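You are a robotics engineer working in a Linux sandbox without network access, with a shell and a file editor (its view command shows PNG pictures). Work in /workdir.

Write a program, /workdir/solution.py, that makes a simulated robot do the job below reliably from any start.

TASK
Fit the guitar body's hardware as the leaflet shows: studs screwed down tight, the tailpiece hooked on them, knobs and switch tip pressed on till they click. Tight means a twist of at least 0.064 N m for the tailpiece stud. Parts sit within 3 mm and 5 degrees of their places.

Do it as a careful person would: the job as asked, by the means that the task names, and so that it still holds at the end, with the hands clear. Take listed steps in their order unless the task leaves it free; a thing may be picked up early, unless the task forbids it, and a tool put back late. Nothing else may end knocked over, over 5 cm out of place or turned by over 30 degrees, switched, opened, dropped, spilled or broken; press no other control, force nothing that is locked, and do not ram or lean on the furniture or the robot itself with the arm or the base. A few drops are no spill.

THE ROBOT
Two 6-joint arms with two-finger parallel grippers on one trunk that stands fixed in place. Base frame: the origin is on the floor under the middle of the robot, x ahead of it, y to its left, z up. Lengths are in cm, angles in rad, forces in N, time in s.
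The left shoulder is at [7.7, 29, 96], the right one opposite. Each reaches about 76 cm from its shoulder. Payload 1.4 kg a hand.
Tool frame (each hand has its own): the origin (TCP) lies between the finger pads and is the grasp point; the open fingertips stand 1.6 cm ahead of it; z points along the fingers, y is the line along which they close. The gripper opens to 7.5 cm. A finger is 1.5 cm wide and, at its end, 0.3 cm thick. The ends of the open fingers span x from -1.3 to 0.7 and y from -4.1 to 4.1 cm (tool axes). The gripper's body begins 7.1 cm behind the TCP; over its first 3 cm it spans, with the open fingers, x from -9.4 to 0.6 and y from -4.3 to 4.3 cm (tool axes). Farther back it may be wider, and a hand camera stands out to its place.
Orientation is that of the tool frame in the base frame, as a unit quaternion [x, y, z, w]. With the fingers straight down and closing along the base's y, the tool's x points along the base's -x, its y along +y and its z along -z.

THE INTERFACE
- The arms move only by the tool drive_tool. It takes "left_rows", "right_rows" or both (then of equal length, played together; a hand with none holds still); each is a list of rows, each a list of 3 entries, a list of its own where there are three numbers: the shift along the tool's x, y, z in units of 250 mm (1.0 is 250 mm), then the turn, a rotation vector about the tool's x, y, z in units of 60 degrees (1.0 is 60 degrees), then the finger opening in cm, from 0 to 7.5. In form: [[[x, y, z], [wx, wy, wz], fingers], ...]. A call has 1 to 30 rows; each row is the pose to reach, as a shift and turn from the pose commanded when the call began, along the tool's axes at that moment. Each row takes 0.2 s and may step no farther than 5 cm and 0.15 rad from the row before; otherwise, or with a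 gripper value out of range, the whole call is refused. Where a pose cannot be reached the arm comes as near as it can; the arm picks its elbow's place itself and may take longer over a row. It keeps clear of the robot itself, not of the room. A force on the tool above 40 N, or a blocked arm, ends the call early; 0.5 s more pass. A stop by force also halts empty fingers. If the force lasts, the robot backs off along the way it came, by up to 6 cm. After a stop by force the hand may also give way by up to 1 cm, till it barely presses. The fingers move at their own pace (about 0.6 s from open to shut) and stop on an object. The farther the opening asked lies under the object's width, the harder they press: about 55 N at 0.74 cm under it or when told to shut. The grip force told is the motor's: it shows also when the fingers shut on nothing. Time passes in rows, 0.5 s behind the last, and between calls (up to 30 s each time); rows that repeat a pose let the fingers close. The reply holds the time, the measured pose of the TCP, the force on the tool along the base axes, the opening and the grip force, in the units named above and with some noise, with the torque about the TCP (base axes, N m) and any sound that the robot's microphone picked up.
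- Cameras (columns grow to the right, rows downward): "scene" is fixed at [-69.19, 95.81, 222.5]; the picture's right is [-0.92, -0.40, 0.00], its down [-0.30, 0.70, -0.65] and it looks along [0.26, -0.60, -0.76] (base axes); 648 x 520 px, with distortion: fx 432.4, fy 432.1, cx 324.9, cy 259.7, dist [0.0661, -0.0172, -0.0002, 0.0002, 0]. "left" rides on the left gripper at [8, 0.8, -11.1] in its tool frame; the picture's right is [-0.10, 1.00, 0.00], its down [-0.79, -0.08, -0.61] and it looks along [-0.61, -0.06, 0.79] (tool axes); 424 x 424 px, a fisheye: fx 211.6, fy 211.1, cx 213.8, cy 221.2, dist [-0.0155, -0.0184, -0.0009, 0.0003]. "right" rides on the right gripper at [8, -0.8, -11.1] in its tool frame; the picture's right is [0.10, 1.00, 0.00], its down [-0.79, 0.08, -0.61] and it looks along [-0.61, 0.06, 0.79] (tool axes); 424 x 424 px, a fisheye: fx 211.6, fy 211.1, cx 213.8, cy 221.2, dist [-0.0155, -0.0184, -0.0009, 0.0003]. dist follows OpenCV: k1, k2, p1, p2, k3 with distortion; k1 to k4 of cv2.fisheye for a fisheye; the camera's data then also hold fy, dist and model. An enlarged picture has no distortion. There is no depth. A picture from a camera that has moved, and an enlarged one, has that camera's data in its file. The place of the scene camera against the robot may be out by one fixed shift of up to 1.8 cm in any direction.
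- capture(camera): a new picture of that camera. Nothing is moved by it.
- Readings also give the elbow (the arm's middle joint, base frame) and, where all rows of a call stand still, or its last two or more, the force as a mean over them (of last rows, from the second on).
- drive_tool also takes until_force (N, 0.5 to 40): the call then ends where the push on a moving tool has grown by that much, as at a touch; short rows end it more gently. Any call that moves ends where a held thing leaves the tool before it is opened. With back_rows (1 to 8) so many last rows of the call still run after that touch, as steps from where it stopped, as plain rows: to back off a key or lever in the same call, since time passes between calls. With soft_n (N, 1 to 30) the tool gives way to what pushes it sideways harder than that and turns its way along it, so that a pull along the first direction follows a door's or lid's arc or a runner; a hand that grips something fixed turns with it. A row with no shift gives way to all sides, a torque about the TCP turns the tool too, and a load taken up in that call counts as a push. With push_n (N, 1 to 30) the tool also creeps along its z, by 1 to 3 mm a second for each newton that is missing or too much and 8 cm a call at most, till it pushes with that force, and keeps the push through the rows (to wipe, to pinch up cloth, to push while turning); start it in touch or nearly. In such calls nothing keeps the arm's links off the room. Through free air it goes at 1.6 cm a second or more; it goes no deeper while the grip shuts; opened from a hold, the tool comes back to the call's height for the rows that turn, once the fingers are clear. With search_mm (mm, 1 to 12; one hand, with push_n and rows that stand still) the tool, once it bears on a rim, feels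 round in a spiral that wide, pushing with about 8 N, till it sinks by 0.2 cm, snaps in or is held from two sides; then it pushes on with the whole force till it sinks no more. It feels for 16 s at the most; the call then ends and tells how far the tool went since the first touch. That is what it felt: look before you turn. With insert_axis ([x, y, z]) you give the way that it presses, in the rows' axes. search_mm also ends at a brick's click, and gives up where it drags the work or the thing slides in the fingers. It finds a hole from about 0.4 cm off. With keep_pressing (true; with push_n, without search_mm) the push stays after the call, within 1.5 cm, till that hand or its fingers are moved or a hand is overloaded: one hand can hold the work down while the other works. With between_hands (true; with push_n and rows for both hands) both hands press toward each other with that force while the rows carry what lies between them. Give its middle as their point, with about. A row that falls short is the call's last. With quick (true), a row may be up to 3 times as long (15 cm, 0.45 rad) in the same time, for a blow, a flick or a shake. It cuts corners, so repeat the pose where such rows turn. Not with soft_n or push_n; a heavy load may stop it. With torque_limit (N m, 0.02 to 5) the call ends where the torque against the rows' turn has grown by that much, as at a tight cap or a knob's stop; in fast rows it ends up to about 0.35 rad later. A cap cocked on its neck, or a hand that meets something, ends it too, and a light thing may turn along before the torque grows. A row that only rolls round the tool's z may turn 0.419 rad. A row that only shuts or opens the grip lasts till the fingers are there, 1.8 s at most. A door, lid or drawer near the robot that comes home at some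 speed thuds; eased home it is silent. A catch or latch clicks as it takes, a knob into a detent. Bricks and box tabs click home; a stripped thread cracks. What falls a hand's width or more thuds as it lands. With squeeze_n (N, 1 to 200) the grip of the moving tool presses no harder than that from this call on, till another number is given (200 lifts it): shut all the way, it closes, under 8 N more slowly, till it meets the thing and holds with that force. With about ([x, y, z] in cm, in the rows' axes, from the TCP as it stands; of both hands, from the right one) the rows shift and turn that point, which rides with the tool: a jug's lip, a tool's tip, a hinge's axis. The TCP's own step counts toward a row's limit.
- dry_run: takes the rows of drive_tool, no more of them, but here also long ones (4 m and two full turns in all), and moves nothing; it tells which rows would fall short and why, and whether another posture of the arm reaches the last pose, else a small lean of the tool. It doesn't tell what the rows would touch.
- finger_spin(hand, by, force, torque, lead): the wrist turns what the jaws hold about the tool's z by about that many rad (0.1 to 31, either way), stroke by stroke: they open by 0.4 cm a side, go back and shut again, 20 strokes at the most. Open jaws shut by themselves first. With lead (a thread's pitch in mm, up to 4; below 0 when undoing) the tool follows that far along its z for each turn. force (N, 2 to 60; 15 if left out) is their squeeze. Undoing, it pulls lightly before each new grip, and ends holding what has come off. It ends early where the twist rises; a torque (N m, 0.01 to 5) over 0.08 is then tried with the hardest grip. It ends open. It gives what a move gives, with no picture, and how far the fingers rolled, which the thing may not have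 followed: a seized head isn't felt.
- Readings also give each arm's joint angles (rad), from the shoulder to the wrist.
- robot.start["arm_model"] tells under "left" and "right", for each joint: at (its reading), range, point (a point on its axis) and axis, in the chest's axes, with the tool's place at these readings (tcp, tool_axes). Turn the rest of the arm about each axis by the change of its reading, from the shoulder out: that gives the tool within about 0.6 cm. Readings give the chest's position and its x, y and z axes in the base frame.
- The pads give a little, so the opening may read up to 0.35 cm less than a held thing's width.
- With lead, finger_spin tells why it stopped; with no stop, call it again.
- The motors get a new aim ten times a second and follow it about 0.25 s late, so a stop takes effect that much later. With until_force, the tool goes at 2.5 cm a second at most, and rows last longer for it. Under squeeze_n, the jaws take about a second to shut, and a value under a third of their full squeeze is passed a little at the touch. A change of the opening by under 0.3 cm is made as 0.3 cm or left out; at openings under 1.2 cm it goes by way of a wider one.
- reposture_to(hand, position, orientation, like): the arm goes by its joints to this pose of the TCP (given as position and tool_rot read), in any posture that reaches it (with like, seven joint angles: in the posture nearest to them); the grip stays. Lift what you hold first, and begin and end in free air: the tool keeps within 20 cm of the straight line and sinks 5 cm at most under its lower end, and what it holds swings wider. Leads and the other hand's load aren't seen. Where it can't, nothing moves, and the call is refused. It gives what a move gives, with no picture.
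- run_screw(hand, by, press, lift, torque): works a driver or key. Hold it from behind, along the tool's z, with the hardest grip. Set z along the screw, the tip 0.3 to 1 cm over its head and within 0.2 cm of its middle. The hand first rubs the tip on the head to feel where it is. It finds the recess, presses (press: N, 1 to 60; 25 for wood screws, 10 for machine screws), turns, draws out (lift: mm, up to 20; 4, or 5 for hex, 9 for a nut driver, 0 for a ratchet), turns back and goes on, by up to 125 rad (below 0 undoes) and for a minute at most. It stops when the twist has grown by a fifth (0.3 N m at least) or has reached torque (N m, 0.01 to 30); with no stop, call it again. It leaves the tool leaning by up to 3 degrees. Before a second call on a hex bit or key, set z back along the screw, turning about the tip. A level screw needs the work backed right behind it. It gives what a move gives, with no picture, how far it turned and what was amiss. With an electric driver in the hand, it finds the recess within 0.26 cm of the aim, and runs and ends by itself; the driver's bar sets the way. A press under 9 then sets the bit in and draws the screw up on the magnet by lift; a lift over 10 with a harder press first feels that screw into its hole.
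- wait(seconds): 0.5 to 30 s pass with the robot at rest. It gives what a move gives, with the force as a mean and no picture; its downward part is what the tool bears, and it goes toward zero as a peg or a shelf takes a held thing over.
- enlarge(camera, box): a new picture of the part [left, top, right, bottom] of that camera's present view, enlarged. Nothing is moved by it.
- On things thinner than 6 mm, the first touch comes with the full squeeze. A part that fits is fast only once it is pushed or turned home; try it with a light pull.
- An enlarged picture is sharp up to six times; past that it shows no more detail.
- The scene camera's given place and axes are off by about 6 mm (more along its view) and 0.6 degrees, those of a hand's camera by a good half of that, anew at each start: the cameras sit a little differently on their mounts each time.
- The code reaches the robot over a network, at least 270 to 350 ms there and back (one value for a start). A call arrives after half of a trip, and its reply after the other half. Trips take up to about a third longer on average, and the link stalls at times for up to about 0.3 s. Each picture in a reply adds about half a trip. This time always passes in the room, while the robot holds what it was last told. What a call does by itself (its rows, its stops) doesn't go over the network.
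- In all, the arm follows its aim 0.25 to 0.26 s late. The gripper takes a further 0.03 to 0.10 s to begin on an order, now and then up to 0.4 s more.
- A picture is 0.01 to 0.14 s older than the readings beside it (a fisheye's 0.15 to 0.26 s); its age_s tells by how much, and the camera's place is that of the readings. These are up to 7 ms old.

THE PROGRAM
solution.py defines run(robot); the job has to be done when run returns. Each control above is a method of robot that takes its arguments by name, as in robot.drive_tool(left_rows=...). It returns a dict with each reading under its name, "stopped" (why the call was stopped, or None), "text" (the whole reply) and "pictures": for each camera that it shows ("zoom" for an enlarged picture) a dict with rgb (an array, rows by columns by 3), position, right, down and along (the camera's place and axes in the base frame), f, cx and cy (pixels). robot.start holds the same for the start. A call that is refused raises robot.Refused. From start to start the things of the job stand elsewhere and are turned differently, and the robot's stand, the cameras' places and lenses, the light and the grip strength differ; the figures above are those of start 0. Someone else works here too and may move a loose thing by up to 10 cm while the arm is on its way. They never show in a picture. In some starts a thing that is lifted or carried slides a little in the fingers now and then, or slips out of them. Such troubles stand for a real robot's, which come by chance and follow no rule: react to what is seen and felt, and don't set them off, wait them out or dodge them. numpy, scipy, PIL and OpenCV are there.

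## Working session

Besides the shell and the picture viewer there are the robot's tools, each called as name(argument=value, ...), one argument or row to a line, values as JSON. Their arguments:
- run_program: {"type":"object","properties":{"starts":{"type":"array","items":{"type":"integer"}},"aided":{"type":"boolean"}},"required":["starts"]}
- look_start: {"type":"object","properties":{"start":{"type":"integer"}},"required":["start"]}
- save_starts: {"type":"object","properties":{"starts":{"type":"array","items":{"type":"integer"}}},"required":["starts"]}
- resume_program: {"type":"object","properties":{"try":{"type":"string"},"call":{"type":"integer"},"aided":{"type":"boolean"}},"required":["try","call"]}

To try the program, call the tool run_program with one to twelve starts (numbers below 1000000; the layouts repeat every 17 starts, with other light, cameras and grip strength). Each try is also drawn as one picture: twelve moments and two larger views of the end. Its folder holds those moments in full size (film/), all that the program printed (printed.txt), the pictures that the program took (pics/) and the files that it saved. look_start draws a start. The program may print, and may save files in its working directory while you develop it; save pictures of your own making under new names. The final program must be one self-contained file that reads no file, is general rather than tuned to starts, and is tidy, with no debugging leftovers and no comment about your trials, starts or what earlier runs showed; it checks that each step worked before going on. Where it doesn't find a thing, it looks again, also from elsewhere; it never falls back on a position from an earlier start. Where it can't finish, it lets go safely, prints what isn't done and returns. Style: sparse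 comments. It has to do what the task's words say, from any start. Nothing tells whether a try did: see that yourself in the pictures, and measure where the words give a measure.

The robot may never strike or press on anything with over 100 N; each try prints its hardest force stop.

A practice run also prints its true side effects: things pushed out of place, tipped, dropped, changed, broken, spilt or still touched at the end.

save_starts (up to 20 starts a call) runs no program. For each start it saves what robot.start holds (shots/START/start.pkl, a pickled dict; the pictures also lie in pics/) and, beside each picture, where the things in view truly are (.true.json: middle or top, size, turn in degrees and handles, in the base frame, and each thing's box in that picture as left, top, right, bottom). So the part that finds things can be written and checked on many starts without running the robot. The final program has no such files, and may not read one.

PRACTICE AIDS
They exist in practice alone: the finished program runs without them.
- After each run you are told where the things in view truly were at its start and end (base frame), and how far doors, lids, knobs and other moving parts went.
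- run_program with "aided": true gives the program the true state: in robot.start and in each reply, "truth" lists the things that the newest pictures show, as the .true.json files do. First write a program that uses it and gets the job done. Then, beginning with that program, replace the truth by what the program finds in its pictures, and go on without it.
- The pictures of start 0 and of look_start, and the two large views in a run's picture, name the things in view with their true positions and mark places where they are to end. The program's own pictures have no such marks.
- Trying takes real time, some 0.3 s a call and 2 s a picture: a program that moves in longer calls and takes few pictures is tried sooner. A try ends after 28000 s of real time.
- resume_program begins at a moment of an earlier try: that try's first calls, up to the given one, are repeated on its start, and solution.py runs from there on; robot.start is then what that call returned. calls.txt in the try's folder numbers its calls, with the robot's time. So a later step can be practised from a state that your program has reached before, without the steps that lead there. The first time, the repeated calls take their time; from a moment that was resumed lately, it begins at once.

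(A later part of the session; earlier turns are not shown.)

```bash
cd /workdir; cat src/b_shape.py src/d_shot.py src/i_relief.py src/c_body.py | grep -v '^\s*$'; cat dev/rp.py
```

```text
# ---------------------------------------------------------------- shapes
# edges(eye) gives the visible edge samples of a shape as an array of (point, tangent, outward).
def ring(r, z, n):
    a = (np.arange(n) + 0.5) * 2 * np.pi / n
    out = np.c_[np.cos(a), np.sin(a), 0 * a]
    return np.stack([r * out + z * Z, np.cross(Z, out), out], 1)
def stroke(a, b, out, step):
    a, b = np.asarray(a, float), np.asarray(b, float)
    n = max(1, round(norm(b - a) / step))
    points = a + (b - a) * ((np.arange(n) + 0.5) / n)[:, None]
    return np.stack([points, np.tile(unit(b - a), (n, 1)), np.tile(out, (n, 1))], 1)
def loop(corners, z, step):
    """Samples along a polygon that runs anticlockwise."""
    c = np.c_[corners, np.full(len(corners), z)]
    return np.vstack([stroke(a, b, unit(np.cross(b - a, Z)), step) for a, b in zip(c, np.roll(c, -1, 0))])
def rounded(length, width, r, n=4):
    a = np.concatenate([(k + np.linspace(0, 1, n + 1 if r else 1)) * np.pi / 2 for k in range(4)])
    centres = np.repeat([[1, 1], [-1, 1], [-1, -1], [1, -1]], len(a) // 4, 0) * [length / 2 - r, width / 2 - r]
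    points = centres + r * np.c_[np.cos(a), np.sin(a)]
    return points[norm(points - np.roll(points, 1, 0), axis=1) > 1e-6]
class Solid:
    def unhidden(self, samples, eye):
        steps = np.geomspace(0.03, self.span, 24)[:, None]
        points = samples[:, None, 0] + unit(eye - samples[:, 0])[:, None] * steps
        return samples[~self.inside(points).any(1)]
    def edges(self, eye):
        return self.unhidden(self.all_edges(eye), eye)
class Lathe(Solid):
    """A solid of revolution about z; the profile is a list of (radius, z) with rising z."""
    def __init__(self, profile, rims, step=0.12):
        self.r, self.z = np.array(profile, float).T
        self.step = step
        self.rims = np.vstack([ring(r, z, max(8, round(2 * np.pi * r / step))) for r, z in rims])
        self.rims[:, 2] += np.sign(self.rims[:, :1, 2] - self.z.mean()) * Z
        self.span = np.hypot(2 * self.r.max(), np.ptp(self.z))
        self.points = np.vstack([ring(r, z, 16)[:, 0] for r, z in profile])
    def inside(self, P):
        return (norm(P[..., :2], axis=-1) < np.interp(P[..., 2], self.z, self.r, 0, 0) - 0.005)
    def all_edges(self, eye):
        found = [self.rims]
        for r0, z0, r1, z1 in zip(self.r, self.z, self.r[1:], self.z[1:]):
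            if z1 - z0 > 0.08:
                cos = (r0 + (r1 - r0) / (z1 - z0) * (eye[2] - z0)) / (norm(eye[:2]) + 1e-9)
                for side in (-1, 1) if abs(cos) < 0.95 else ():
                    out = level(heading(eye) + side * np.degrees(np.arccos(cos)))
                    found.append(stroke(r0 * out + z0 * Z, r1 * out + z1 * Z, out, self.step))
        return np.vstack(found)
class Prism(Solid):
    """A convex polygon drawn up from z0 to z1."""
    def __init__(self, corners, z0, z1, step=0.3, foot=True):
        corners = np.asarray(corners, float)
        self.z0, self.z1 = z0, z1
        self.rims = np.vstack([loop(corners, z, step) + [[0, 0, 0], [0, 0, 0], [0, 0, up]]
                               for z, up in ((z1, 1), (z0, -1))[:1 + foot]])
        self.corners, self.step = corners, step
        self.normals = unit((np.roll(corners, -1, 0) - corners) @ [[0, -1], [1, 0]])
        self.limits = (self.normals * corners).sum(1)
        self.points = np.vstack([np.c_[corners, np.full(len(corners), z)] for z in (z0, z1)])
        self.span = norm(np.ptp(self.points, axis=0))
    def inside(self, P):
        within = (P[..., :2] @ self.normals.T < self.limits - 0.005).all(-1)
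        return within & (P[..., 2] > self.z0 + 0.005) & (P[..., 2] < self.z1 - 0.005)
    def all_edges(self, eye):
        front = self.normals @ eye[:2] > self.limits
        sides = [stroke(np.r_[self.corners[i], self.z0], np.r_[self.corners[i], self.z1],
                        np.r_[self.normals[i] + self.normals[i - 1], 0], self.step)
                 for i in np.flatnonzero(front != np.roll(front, 1))]
        return np.vstack([self.rims] + sides)
class Group(Solid):
    def __init__(self, *solids, marks=np.zeros((0, 3, 3))):
        self.solids, self.marks = solids, marks
        self.points = np.vstack([s.points for s in solids])
        self.span = norm(np.ptp(self.points, axis=0))
    def inside(self, P):
        return np.any([s.inside(P) for s in self.solids], 0)
    def all_edges(self, eye):
        return np.vstack([s.all_edges(eye) for s in self.solids] + [self.marks])
class Placed(Solid):
    def __init__(self, solid, T):
        self.solid, self.T, self.back = solid, T, inv(T)
        self.points, self.span = apply(T, solid.points), solid.span
    def inside(self, P):
        return self.solid.inside(apply(self.back, P))
    def all_edges(self, eye):
        return carried(self.T, self.solid.all_edges(apply(self.back, eye)))
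def block(low, high, step=0.15):
    centre, size = np.add(low, high) / 2, np.abs(np.subtract(high, low))
    return Prism(rounded(size[0], size[1], 0) + centre[:2], low[2], high[2], step)
def carried(T, samples):
    return samples @ T[:3, :3].T + [T[:3, 3], [0, 0, 0], [0, 0, 0]]
def shifted(samples, at):
    return samples + [np.r_[at, 0][:3], [0, 0, 0], [0, 0, 0]]
# ---------------------------------------------------------------- pictures
def sample(image, u):
    u = np.asarray(u, np.float32)
    flat = u.reshape(-1, 2)
    flat = np.pad(flat, ((0, -len(flat) % 256 or 256), (0, 0))).reshape(-1, 256, 2)
    values = cv2.remap(image, flat, None, cv2.INTER_LINEAR, borderMode=cv2.BORDER_REPLICATE)
    return values.reshape((-1,) + image.shape[2:])[:u.size // 2].reshape(u.shape[:-1] + image.shape[2:])
class Shot:
    """A picture and the pose T of the camera that took it."""
    def __init__(self, picture, T):
        self.T = T
        self.k = np.array(picture['dist']) if picture.get('model') == 'fisheye' else None
        self.f = np.array([picture['f'], picture.get('fy', picture['f'])])
        self.c = np.array([picture['cx'], picture['cy']]) - (0 if self.k is None else 0.5)
        self.rgb = cv2.GaussianBlur(picture['rgb'].astype(np.float32), (0, 0), 0.8)
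        self.size = np.array(self.rgb.shape[1::-1])
        self.seen = np.zeros(self.rgb.shape[:2], np.float32)
        self.seen[3:-3, 3:-3] = 1
        if self.k is not None:
            self.seen *= norm(self.pixels() - self.c, axis=-1) < 0.93 * self.f[0]
    @property
    def eye(self):
        return self.T[:3, 3]
    def pixels(self):
        return np.stack(np.meshgrid(np.arange(self.size[0]), np.arange(self.size[1])), -1)
    def project(self, P):
        C = (np.asarray(P, float) - self.eye) @ self.T[:3, :3]
        if self.k is None:
            return C[..., :2] / np.maximum(C[..., 2:], 0.05) * self.f + self.c
        r = norm(C[..., :2], axis=-1, keepdims=True) + 1e-9
        t = np.minimum(np.arctan2(r, C[..., 2:]), 1.6)
        return C[..., :2] / r * t * np.polyval(np.r_[self.k[::-1], 1], t * t) * self.f + self.c
    def ray(self, u):
        x = (np.asarray(u, float) - self.c) / self.f
        r = t = norm(x, axis=-1, keepdims=True) + 1e-9
        if self.k is None:
            t = np.arctan(r)
        else:
            for _ in range(6):
                t = np.minimum(r / np.polyval(np.r_[self.k[::-1], 1], t * t), 1.6)
        return np.concatenate([x / r * np.sin(t), np.cos(t)], -1) @ self.T[:3, :3].T
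    def on_level(self, u, z):
        d = self.ray(u)
        return self.eye + d * (z - self.eye[2]) / np.minimum(d[..., 2:], -0.02)
    def scale(self, P):
        """Pixels per cm at a point."""
        across = unit(np.cross(P - self.eye, self.T[:3, 1]))
        return norm(self.project(P + 0.01 * across) - self.project(P), axis=-1) * 100
    def shows(self, P):
        return sample(self.seen, self.project(P)) > 0.99
    def block(self, points, margin=2):
        """Marks the convex hull of some points as hidden."""
        points = np.asarray(points, float)
        if self.k is not None:
            step = np.linspace(0, 1, 5)[:, None, None, None]
            few = points[::1 + len(points) // 24]
            points = np.vstack([points, (few * step + few[:, None] * (1 - step)).reshape(-1, 3)])
        points = points[(points - self.eye) @ self.T[:3, 2] > 0.5]
        if len(points) > 2:
            hull = cv2.convexHull(np.round(np.clip(self.project(points), -9000, 9000)).astype(np.int32))
            cv2.fillConvexPoly(self.seen, hull, 0)
            cv2.polylines(self.seen, [hull], True, 0, 2 * int(margin) + 1)
    def plan(self, P):
        """The logarithm of the colours, with the hues stressed, over a grid of points; and which of them show."""
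        middle = P[len(P) // 2, len(P) // 2]
        u, blur = self.project(P), 0.4 * self.scale(middle) * norm(P[1, 0] - P[0, 0])
        colour = np.log(30 + sample(cv2.GaussianBlur(self.rgb, (0, 0), blur) if blur > 0.6 else self.rgb, u))
        return 2.5 * colour - 1.5 * colour.mean(-1, keepdims=True), sample(self.seen, u)
    def teal(self):
        r, g = self.rgb[..., 0], self.rgb[..., 1]
        return 250 * np.clip((g - r) / (g + r + 25), -0.02, 0.2)
def match(samples, shot, reach, channel=None):
    """Seeks an edge across each sample. With a channel, it must fall toward the outside."""
    P = samples[:, 0]
    u = shot.project(P)
    along = unit(shot.project(P + 0.01 * samples[:, 1]) - u)
    n = along[:, ::-1] * [1, -1]
    n *= np.where((n * (shot.project(P + 0.01 * samples[:, 2]) - u)).sum(1) < 0, -1, 1)[:, None]
    offset = np.arange(-np.ceil(reach) - 1.5, np.ceil(reach) + 1.6, 0.5)
    line = u[:, None] + n[:, None] * offset[:, None]
    image = shot.rgb if channel is None else channel
    profile = sum(sample(image, line + k * along[:, None]) for k in (-1.2, 0, 1.2)) / 3
    rise = profile[:, 2:] - profile[:, :-2]
    if channel is None:
        strength = 100 * norm(rise, axis=2) / (40 + profile[:, 1:-1].mean(2))
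    else:
        strength = -rise
    a, b, c, offset = strength[:, :-2], strength[:, 1:-1], strength[:, 2:], offset[2:-2]
    clear = sample(shot.seen, line[:, 2:-2]) > 0.99
    peak = (b >= a) & (b > c) & (b > 3.5) & clear
    score = peak * np.sqrt(np.clip(b, 0, 25)) * np.exp(-0.5 * (offset / (0.7 * reach)) ** 2)
    i, k = np.arange(len(u)), score.argmax(1)
    a, b, c = a[i, k], b[i, k], c[i, k]
    shift = offset[k] + np.clip(0.25 * (a - c) / np.minimum(a - 2 * b + c, -1e-6), -0.25, 0.25)
    return u + n * shift[:, None], n, (score[i, k] > 0) * np.minimum(b / 10, 1)
class Fit:
    """Moves a shape's pose T until its edges lie on those of the pictures.
    The prior is a covariance (or six deviations) of the shift and of the turn about the pivot.
    """
    def __init__(self, shape, T, shots, prior, reaches, pivot=None, channel=None, mean=None):
        pivot = T[:3, 3] if pivot is None else pivot
        prior = np.asarray(prior, float)
        stiff = inv(np.diag(prior ** 2) if prior.ndim == 1 else prior)
        channels = [channel(shot) if channel else None for shot in shots]
        mean = T if mean is None else mean
        x, self.T = np.r_[apply(T @ inv(mean), pivot) - pivot, gap(mean, T)[3:]], T
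        for reach in reaches:
            found = []
            for shot, image in zip(shots, channels):
                local = shape.edges(apply(inv(self.T), shot.eye))
                samples = carried(self.T, local)
                keep = shot.shows(samples[:, 0])
                if keep.sum() > 2:
                    px = np.clip(reach * np.median(shot.scale(samples[keep, 0])), 1.5, 45)
                    found.append((shot, local[keep, 0], max(px / 3, 0.6), *match(samples[keep], shot, px, image)))
            for _ in range(4):
                self.info, pull, self.hits = np.zeros((6, 6)), np.zeros(6), [np.zeros((0, 4))]
                for shot, local, sigma, u, n, weight in found:
                    P = apply(self.T, local)
                    here = shot.project(P)
                    r = ((here - u) * n).sum(1)
                    G = ((shot.project(P + 0.01 * np.eye(3)[:, None]) - here) * n).sum(2).T * 100
                    J = np.c_[G, np.cross(P - pivot - x[:3], G)]
                    w = weight / (1 + (r / (1.5 * sigma)) ** 2) ** 2
                    self.hits.append(np.c_[w, P])
                    self.info += J.T * w @ J / sigma ** 2
                    pull += J.T @ (w * r) / sigma ** 2
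                x = x - np.linalg.solve(self.info + stiff, pull + stiff @ x)
                self.T = moved(mean, x, pivot)
        self.x, self.hits = x, np.vstack(self.hits)
        self.support = self.hits[:, 0].sum() / max(len(self.hits), 12)
    def all_round(self, shot):
        """Like the support, but low unless edges were found on every side."""
        if len(self.hits) < 12:
            return 0
        u = shot.project(self.hits[:, 1:])
        u = np.linalg.svd(u - u.mean(0), full_matrices=False)[0]
        sector = np.round(np.arctan2(*u.T) * 4 / np.pi).astype(int) % 8
        shares = (np.bincount(sector, self.hits[:, 0], 8) + 0.2) / (np.bincount(sector, minlength=8) + 1)
        return np.exp(np.log(shares + 0.02).mean())
# ---------------------------------------------------------------- room to move
class Thing:
    """A part somewhere on the bench, or in a hand that holds it at the pose G."""
    def __init__(self, part, T, score=0):
        self.part, self.score, self.arm, self.fitted, self.home = part, score, None, False, None
        self.G, self.taken, self.width, self.sound, self.T = None, None, 0, False, T
        self.clicked, self.failures, self.eyes, self.shunned, self.twists = False, 0, [], [], []
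    @property
    def T(self):
        return self.arm.tool @ self.G if self.arm else self.place
    @T.setter
    def T(self, T):
        self.place = T
        if self.arm:
            self.G = inv(self.arm.tool) @ T
    @property
    def centre(self):
        return self.part.centre(self.T)
    @property
    def points(self):
        return apply(self.T, self.part.shape.points)
    def near(self, point, margin):
        return norm(np.maximum(abs(apply(inv(self.T), point) - self.part.middle) - self.part.size / 2, 0)) < margin
class Relief:
    """A height map of the bench. The leaflet rises behind it, and other work may lie at its ends."""
    LOW, STEP = np.array([-40, -64]), 0.1
    def __init__(self, height, free=np.zeros(3)):
        self.height, self.free, self.maps = height, free, {}
    @classmethod
    def bare(cls, body):
        P = grid(cls.LOW, -cls.LOW, cls.STEP, 0)
        height = np.where(body.covers(P), 0, np.where((abs(P[..., :2]) < [16, 20]).all(-1), MAT, TABLE))
        return cls(height.astype(np.float32))
    def plus(self, solids):
        other = Relief(self.height.copy(), self.free)
        for points in solids:
            for z in np.unique(np.ceil(points[:, 2] * 10 - 0.2) / 10):
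                hull = cv2.convexHull(self.cell(points[points[:, 2] > z - 0.081])[:, ::-1].astype(np.int32))
                x, y, w, h = cv2.boundingRect(hull)
                part = other.height[y:y + h, x:x + w]
                mask = cv2.fillConvexPoly(np.zeros((h, w), np.uint8), hull - [x, y], 1) > 0
                part[mask] = np.maximum(part[mask], z)
        return other
    def cluttered(self, free):
        """With the unknown at the bench's ends, and the leaflet as near as it can be, given a free spot."""
        clutter = np.ones(self.height.shape, np.uint8)
        clutter[:, self.cell(np.array([0, -40]))[1]:self.cell(np.array([0, 42]))[1]] = 0
        cv2.circle(clutter, self.cell(free)[::-1].tolist(), round(6 / self.STEP), 0, -1)
        return Relief(np.where(clutter, np.maximum(self.height, TABLE + 3), self.height), free)
    def cell(self, P):
        return np.clip(np.round((P[..., :2] - self.LOW) / self.STEP).astype(int), 0, np.array(self.height.shape) - 1)
    def at(self, P, within=0):
        """The greatest height within some cm of each point."""
        if within not in self.maps:
            n = 2 * round(within / self.STEP) + 1
            self.maps[within] = cv2.dilate(self.height, cv2.getStructuringElement(cv2.MORPH_ELLIPSE, (n, n)))
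        i = self.cell(P)
        return self.maps[within][i[..., 0], i[..., 1]]
    def clearance(self, P, within):
        x, y = self.free[:2]
        foot = np.where(P[..., 1] * np.sign(y) > abs(y) - 5, max(18, x + 3.5), 18)
        leaflet = np.minimum(TABLE + 1.8 * (P[..., 0] + within - foot), 23)
        return P[..., 2] - np.maximum(self.at(P, within), leaflet)
    def hides(self, P, eye):
        points = P[..., None, :] + unit(eye - P)[..., None, :] * np.geomspace(0.1, 7, 14)[:, None]
        return (self.at(points) > points[..., 2] + 0.08).any(-1)
class Among:
    """A shape at about the pose T, without the edges that its surroundings hide."""
    def __init__(self, shape, T, relief):
        self.shape, self.T, self.relief = shape, T, relief
    def edges(self, eye):
        samples = self.shape.edges(eye)
        return samples[~self.relief.hides(apply(self.T, samples[:, 0]), apply(self.T, eye))]
def pinch(value, least, enough):
    """A cost that is infinite under the least value, one at it and nothing from enough on."""
    return np.where(value < least, np.inf, np.clip((enough - value) / (enough - least), 0, 1) ** 2)
def facing(yaw, tilt, roll=0):
    """With a tilt below zero the fingers point along the heading yaw, above zero against it."""
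    return turn(Z, yaw) @ turn(X, roll) @ turn(Y, tilt) @ DOWN
def spread(T, deviations):
    """A covariance in outer axes from deviations (cm, degrees) along the axes of a pose."""
    R = np.kron(np.eye(2), T[:3, :3])
    return R @ np.diag(np.r_[deviations[:3], np.radians(deviations[3:])] ** 2) @ R.T
# ---------------------------------------------------------------- the guitar body
TABLE, MAT, RAILS = -4.4, -4.2, -2.1
CAVITIES = np.array([[0, -9.22], [0, -0.40]])
POSTS = np.array([[-3.715, 4.216], [3.715, 4.216]])
BUSHINGS = np.array([[4.113, 8.828], [-4.113, 8.828]])
POTS = np.array([[-9.233, 2.205], [-11.236, 7.42], [-9.625, 12.83]])
SWITCH = np.array([-9.018, -12.536])
OUTLINE = np.array([
#OUTLINE#
])
POST = Lathe([(0.79, 0.45), (0.79, 0.7), (0.2, 0.7), (0.2, 1.49), (0.1, 1.64)], [(0.79, 0.7), (0.1, 1.64)], 0.25)
BUSHING = Lathe([(0.625, 0), (0.625, 0.12)], [(0.625, 0.12), (0.42, 0.12)], 0.2)
POT = Group(Prism(ring(0.72, 0, 6)[:, 0, :2] @ turn(Z, 30)[:2, :2], 0, 0.31, 0.25, foot=False),
            Lathe([(0.295, 0.31), (0.295, 1.26), (0.207, 1.43)], [(0.207, 1.43)], 0.2))
LEVER = Lathe([(0.8, 0), (0.8, 0.18), (0.5, 0.18), (0.5, 0.76), (0.18, 0.76), (0.18, 1.76), (0.1, 1.91)],
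              [(0.8, 0.18), (0.5, 0.76)], 0.2)
class Body:
    def __init__(self):
        curve = CubicSpline(np.arange(len(OUTLINE)), np.c_[OUTLINE, np.zeros(len(OUTLINE))])
        t = np.arange(0, len(OUTLINE) - 1, 0.25)
        self.rim, self.along = curve(t), unit(curve(t, 1))
        self.out = np.cross(self.along, Z)
        self.fittings = [(at, shape) for places, shape in
                         ((POSTS, POST), (BUSHINGS, BUSHING), (POTS, POT), ([SWITCH], LEVER)) for at in places]
        self.cavities = [shifted(loop(rounded(8.71, 3.6, 0.72, 2), 0, 0.5), at) * [[1], [1], [-1]] for at in CAVITIES]
        self.mat = loop(rounded(32, 40, 0), MAT, 1.2)
        self.plan = np.zeros((400, 480), np.uint8)
        cv2.fillPoly(self.plan, [np.round(self.rim[:, 1::-1] * 10 + [240, 200]).astype(np.int32)], 1)
        x, y = np.mgrid[-20:20:0.1, -24:24:0.1]
        hollow = (abs(x) < 4.4) & (y < 1.5) & (abs(y - CAVITIES[:, 1].mean()) > 2.6)
        self.inland = cv2.distanceTransform(self.plan * ~hollow, cv2.DIST_L2, 5) / 10
    def flat(self, P):
        """How far points are from the edge of the top face and from its hollows."""
        i = np.clip(np.round(P[..., :2] * 10 + [200, 240]).astype(int), 0, [399, 479])
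        return self.inland[i[..., 0], i[..., 1]]
    def covers(self, P):
        i = np.clip(np.round(P[..., :2] * 10 + [200, 240]).astype(int), 0, [399, 479])
        return self.plan[i[..., 0], i[..., 1]] > 0
    def outline(self, eye, radius=0.45):
        """The skyline of the rounded top edge, where the wall faces away from the eye."""
        view = self.rim - radius * (self.out + Z) - eye
        away = (view * self.out).sum(1)
        normal = unit(self.out * -view[:, 2:] + Z * away[:, None])
        samples = np.stack([view + eye + radius * normal, self.along, normal], 1)
        return samples[(away > 0.5) & ~self.covers(self.rim + unit(view * [1, 1, 0]) * 1.5)]
    def own_edges(self, eye):
        fittings = [shifted(shape.edges(eye - np.r_[at, 0]), at) for at, shape in self.fittings]
        return np.vstack([self.outline(eye)] + self.cavities + fittings)
    def mat_edges(self, eye):
        toward = eye - self.mat[:, 0]
        rise = np.linspace(0.3, -MAT + 0.6, 6)[:, None, None] / toward[:, 2:]
        return self.mat[~self.covers(self.mat[:, 0] + toward * rise).any(0)]
    def edges(self, eye):
        return np.vstack([self.own_edges(eye), self.mat_edges(eye)])
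# replay a run offline from a checkpoint: replay(run, ck, notes)
import sys,glob,os,numpy as np
def replay(run,ck,setup=None,stop=None,off=0):
    d=sorted(glob.glob('/workdir/runs/%s*'%run))[0]; G={'__name__':'sol'}
    exec(compile(open(d+'/solution.py').read(),'sol','exec'),G)
    st,L=G['load'](d+'/log.pkl')
    class End(BaseException): pass
    class R:
        start=st; n=0
        class Refused(Exception): pass
        def __getattr__(s,name):
            def call(**kw):
                if s.n>=len(L) or (stop and s.n+off>=stop): raise End
                n,k,r=L[s.n]; s.n+=1; assert n==name,(s.n,n,name); return r
            return call
    r=R(); G['checkpoint']=lambda *a:None
    if ck is None: b=G['boot'](r); k=0
    else: b=G['restore'](r,os.path.basename(d)+'/s%d'%ck); r.n=b.robot.n-off; k=ck
    if setup: setup(G,b)
    try: G['play'](b,k)
    except End: pass
    return G,b
```

```bash
cd /workdir/dev; cat ed.py; cat ../src/e_chain.py | sed -n 1,170p
```

```text
import glob
def sub(f,a,b):
    f=glob.glob('/workdir/src/%s_*.py'%f)[0]
    s=open(f).read(); assert s.count(a)==1,(f,s.count(a),a); open(f,'w').write(s.replace(a,b))
def between(f,a,b,new):
    f=glob.glob('/workdir/src/%s_*.py'%f)[0]
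    s=open(f).read(); assert s.count(a)==1,(f,s.count(a),a); i=s.index(a); j=s.index(b,i) if b else len(s); open(f,'w').write(s[:i]+new+s[j:])
# ---------------------------------------------------------------- kinematics

JOINTS = [0, 1, 3, 4, 5, 6]
STIFFNESS = np.array([120, 120, 120, 10, 10, 10])    # N m / rad


def lever(r):
    """Carries a shift and turn over to a point that lies r farther on."""
    M = np.eye(6)
    M[:3, 3:] = np.cross(np.eye(3), r).T
    return M


def frame(columns, p=(0, 0, 0)):
    return pose(p, Rotation.from_matrix(np.array(columns, float).T).as_matrix())


class Chain:
    """An arm as the robot itself reckons it."""

    MASSES = np.array([1.47, 0.98, 0.47, 0.4, 0.7])

    def __init__(self, model, chest):
        self.zero, self.range = np.array(model['at'])[JOINTS], np.array(model['range'])[JOINTS]
        self.points, self.axes = np.array(model['point'])[JOINTS] + chest, unit(model['axis'])[JOINTS]
        self.home = frame(model['tool_axes'], np.array(model['tcp']) + chest)

    def forward(self, q):
        """The tool's pose, its Jacobian and the torques of gravity."""
        R, t, axes, points = np.eye(3), np.zeros(3), np.zeros((6, 3)), np.zeros((6, 3))
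        for i in range(6):
            axes[i], points[i] = R @ self.axes[i], R @ self.points[i] + t
            R = R @ rot(self.axes[i] * (q[i] - self.zero[i]))
            t = points[i] - R @ self.points[i]
        T = pose(t, R) @ self.home
        centres = np.vstack([(points[1:-1] + points[2:]) / 2, points[5] + T[:3, :3] @ [1, 0, 3]])
        moments = np.cumsum((self.MASSES[:, None] * centres)[::-1], 0)[::-1]
        moments -= np.cumsum(self.MASSES[::-1])[::-1, None] * points[1:]
        gravity = np.r_[0, 0.0981 * (axes[1:, 1] * moments[:, 0] - axes[1:, 0] * moments[:, 1])]
        return T, np.vstack([np.cross(axes, T[:3, 3] - points).T, axes.T]), gravity

    def tool(self, q):
        T = np.eye(4)
        for i in range(6):
            R = turn(self.axes[i], np.degrees(q[..., i] - self.zero[i]))
            T = T @ pose(self.points[i] - R @ self.points[i], R)
        return T @ self.home

    def off_robot(self, P):
        """How far points are from the robot's own shelf and the foot of this arm."""
        shelf = norm(np.maximum(abs(P - [0, 0, 82]) - [15.3, 40.6, 2.5], 0), axis=-1)
        foot = np.hypot(norm(P[..., :2] - self.points[0, :2], axis=-1), np.maximum(abs(P[..., 2] - 90) - 8, 0)) - 4
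        return np.minimum(shelf, foot)

    def apart(self, q, points):
        return self.off_robot(placed(self.tool(q), points)).min(-1)

    def bearing(self, q, load):
        """About the aim that makes the tool bear down with a load."""
        rise = self.tool(q[..., None, :] + 0.01 * np.eye(6))[..., 2, 3] - self.tool(q)[..., None, 2, 3]
        return q - 1.25 * load * rise / STIFFNESS

    def postures(self, T):
        """Elbow-up joint angles for many poses at once; one out of reach gets a straight elbow."""
        x, z = T[..., :3, 0], T[..., :3, 2]
        wrist = T[..., :3, 3] - 4.4 * x - 16.63 * z - np.r_[self.points[0, :2], self.points[1, 2]]
        out, hand = unit(wrist * [1, 1, 0]), self.axes[0, 2]
        side = np.cross(Z, out)
        pitch = np.arctan2((z * out).sum(-1), z[..., 2]) % (2 * np.pi)
        r, h = (wrist * out).sum(-1) - 2 - 7.4 * np.sin(pitch), wrist[..., 2] - 7.4 * np.cos(pitch)
        bend = np.arccos(np.clip((r * r + h * h - 26.4 ** 2 - 25.22 ** 2) / (2 * 26.4 * 25.22), -1, 1))
        shoulder = np.arctan2(r, h) - np.arctan2(25.22 * np.sin(bend), 26.4 + 25.22 * np.cos(bend))
        elbow, ahead = bend + 0.24, out * np.cos(pitch)[..., None] - Z * np.sin(pitch)[..., None]
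        return np.stack([hand * np.arctan2(out[..., 1], out[..., 0]), shoulder, elbow, pitch - shoulder - elbow,
                         np.arccos(np.clip(hand * (z * side).sum(-1), -1, 1)),
                         -hand * np.arctan2((T[..., :3, 1] * ahead).sum(-1), (x * ahead).sum(-1))], -1)

    def room(self, q):
        """How far the joints are from their limits and the elbow from being straight."""
        elbow = np.interp(q[..., 2], [0.2, 0.5, 0.72, 1.2], [-0.1, 0, 0.06, 0.3])
        return np.minimum(np.minimum(q - self.range[:, 0], self.range[:, 1] - q).min(-1), elbow)


class Calibration:
    """Learns from sightings of the body where the tool truly is at given joint readings.

    Unknown are the arm's base, its joints' offsets, their sag and backlash, and the tool's seat.
    """

    MEAN = np.r_[np.zeros(18), -0.002, -0.001, -0.0003, -0.0008, -0.001, -0.0008, np.zeros(6)]
    SPREAD = np.r_[3, 3, 0.8, 0.015, 0.015, 0.04, [0.04] * 6, 1e-6, 0.002, 0.004, 0.015, 0.02, 1e-6,
                   [0.001] * 6, [0.15] * 3, [0.008] * 3]
    NOISE = np.diag(np.r_[[0.05] * 3, [0.002] * 3] ** 2)

    def __init__(self, chain, base):
        self.chain = chain
        self.restart(base)

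    def restart(self, base):
        self.base, self.x, self.cov, self.sightings = base, self.MEAN.copy(), np.diag(self.SPREAD ** 2), []
        self.bias, self.bias_at = np.zeros(6), np.zeros(6)

    def shift(self, D):
        self.base, self.sightings = D @ self.base, [(q, way, D @ T, W) for q, way, T, W in self.sightings]

    @property
    def shoulder(self):
        return apply(self.stand, self.chain.points[1])

    @property
    def stand(self):
        return moved(self.base, self.x[:6], apply(self.base, self.chain.points[1]))

    def model(self, q, way):
        x, gravity, base = self.x, self.chain.forward(q)[2], self.stand
        T, J, _ = self.chain.forward(q + x[6:12] + x[12:18] * gravity + x[18:24] * way)
        T = base @ T @ pose(x[24:27], rot(x[27:]))
        J = np.kron(np.eye(2), base[:3, :3]) @ J
        arm = lever(T[:3, 3] - apply(base, self.chain.points[1]))
        return T, J, np.hstack([arm, J, J * gravity, J * way, np.kron(np.eye(2), T[:3, :3])])

    def predict(self, q, way):
        """The model, with what it missed at the latest sighting if that was near."""
        T, J, _ = self.model(q, way)
        return moved(T, self.bias * np.exp(-(norm(q - self.bias_at) / 0.6) ** 2)), J

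    def doubt(self, q, way):
        H = self.model(q, way)[2]
        return H @ self.cov @ H.T + 4 * self.NOISE

    def learn(self, q, way, T, info):
        weight = np.linalg.solve(np.eye(6) + info @ self.NOISE, info)
        self.sightings = [s for s in self.sightings if norm(s[0] - q) > 0.08][-50:] + [(q, way, T, weight)]
        for _ in range(3 if len(self.sightings) < 6 else 1):
            A, b = np.diag(self.SPREAD ** -2), (self.MEAN - self.x) / self.SPREAD ** 2
            for at, moving, seen, W in self.sightings:
                guess, _, H = self.model(at, moving)
                r = gap(guess, seen)
                trust = 1 / (1 + r @ W @ r / 30) if len(self.sightings) > 5 else 1
                A, b = A + trust * H.T @ W @ H, b + trust * H.T @ W @ r
            self.cov = inv(A)
            self.x = self.x + self.cov @ b
        self.bias, self.bias_at = self.NOISE @ weight @ gap(self.model(q, way)[0], T), q

    def solve(self, T, q, way=0):
        for _ in range(25):
            guess, J = self.predict(q, way)
            step = np.linalg.lstsq(J, gap(guess, T), rcond=None)[0]
            q = q + step / max(1, abs(step).max() / 0.5)
            if abs(step).max() < 2e-5:
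                return q
        return None

    def postures(self, T):
        return self.chain.postures(inv(self.stand) @ T) - self.x[6:12] - self.x[12:18] * [0, 10, 5, 1, 0, 0]

    def posture(self, T):
        q = self.solve(T, self.postures(T))
        if q is None or self.chain.room(q) < 0.02:
            raise Trouble('a pose is out of reach')
        return q
```

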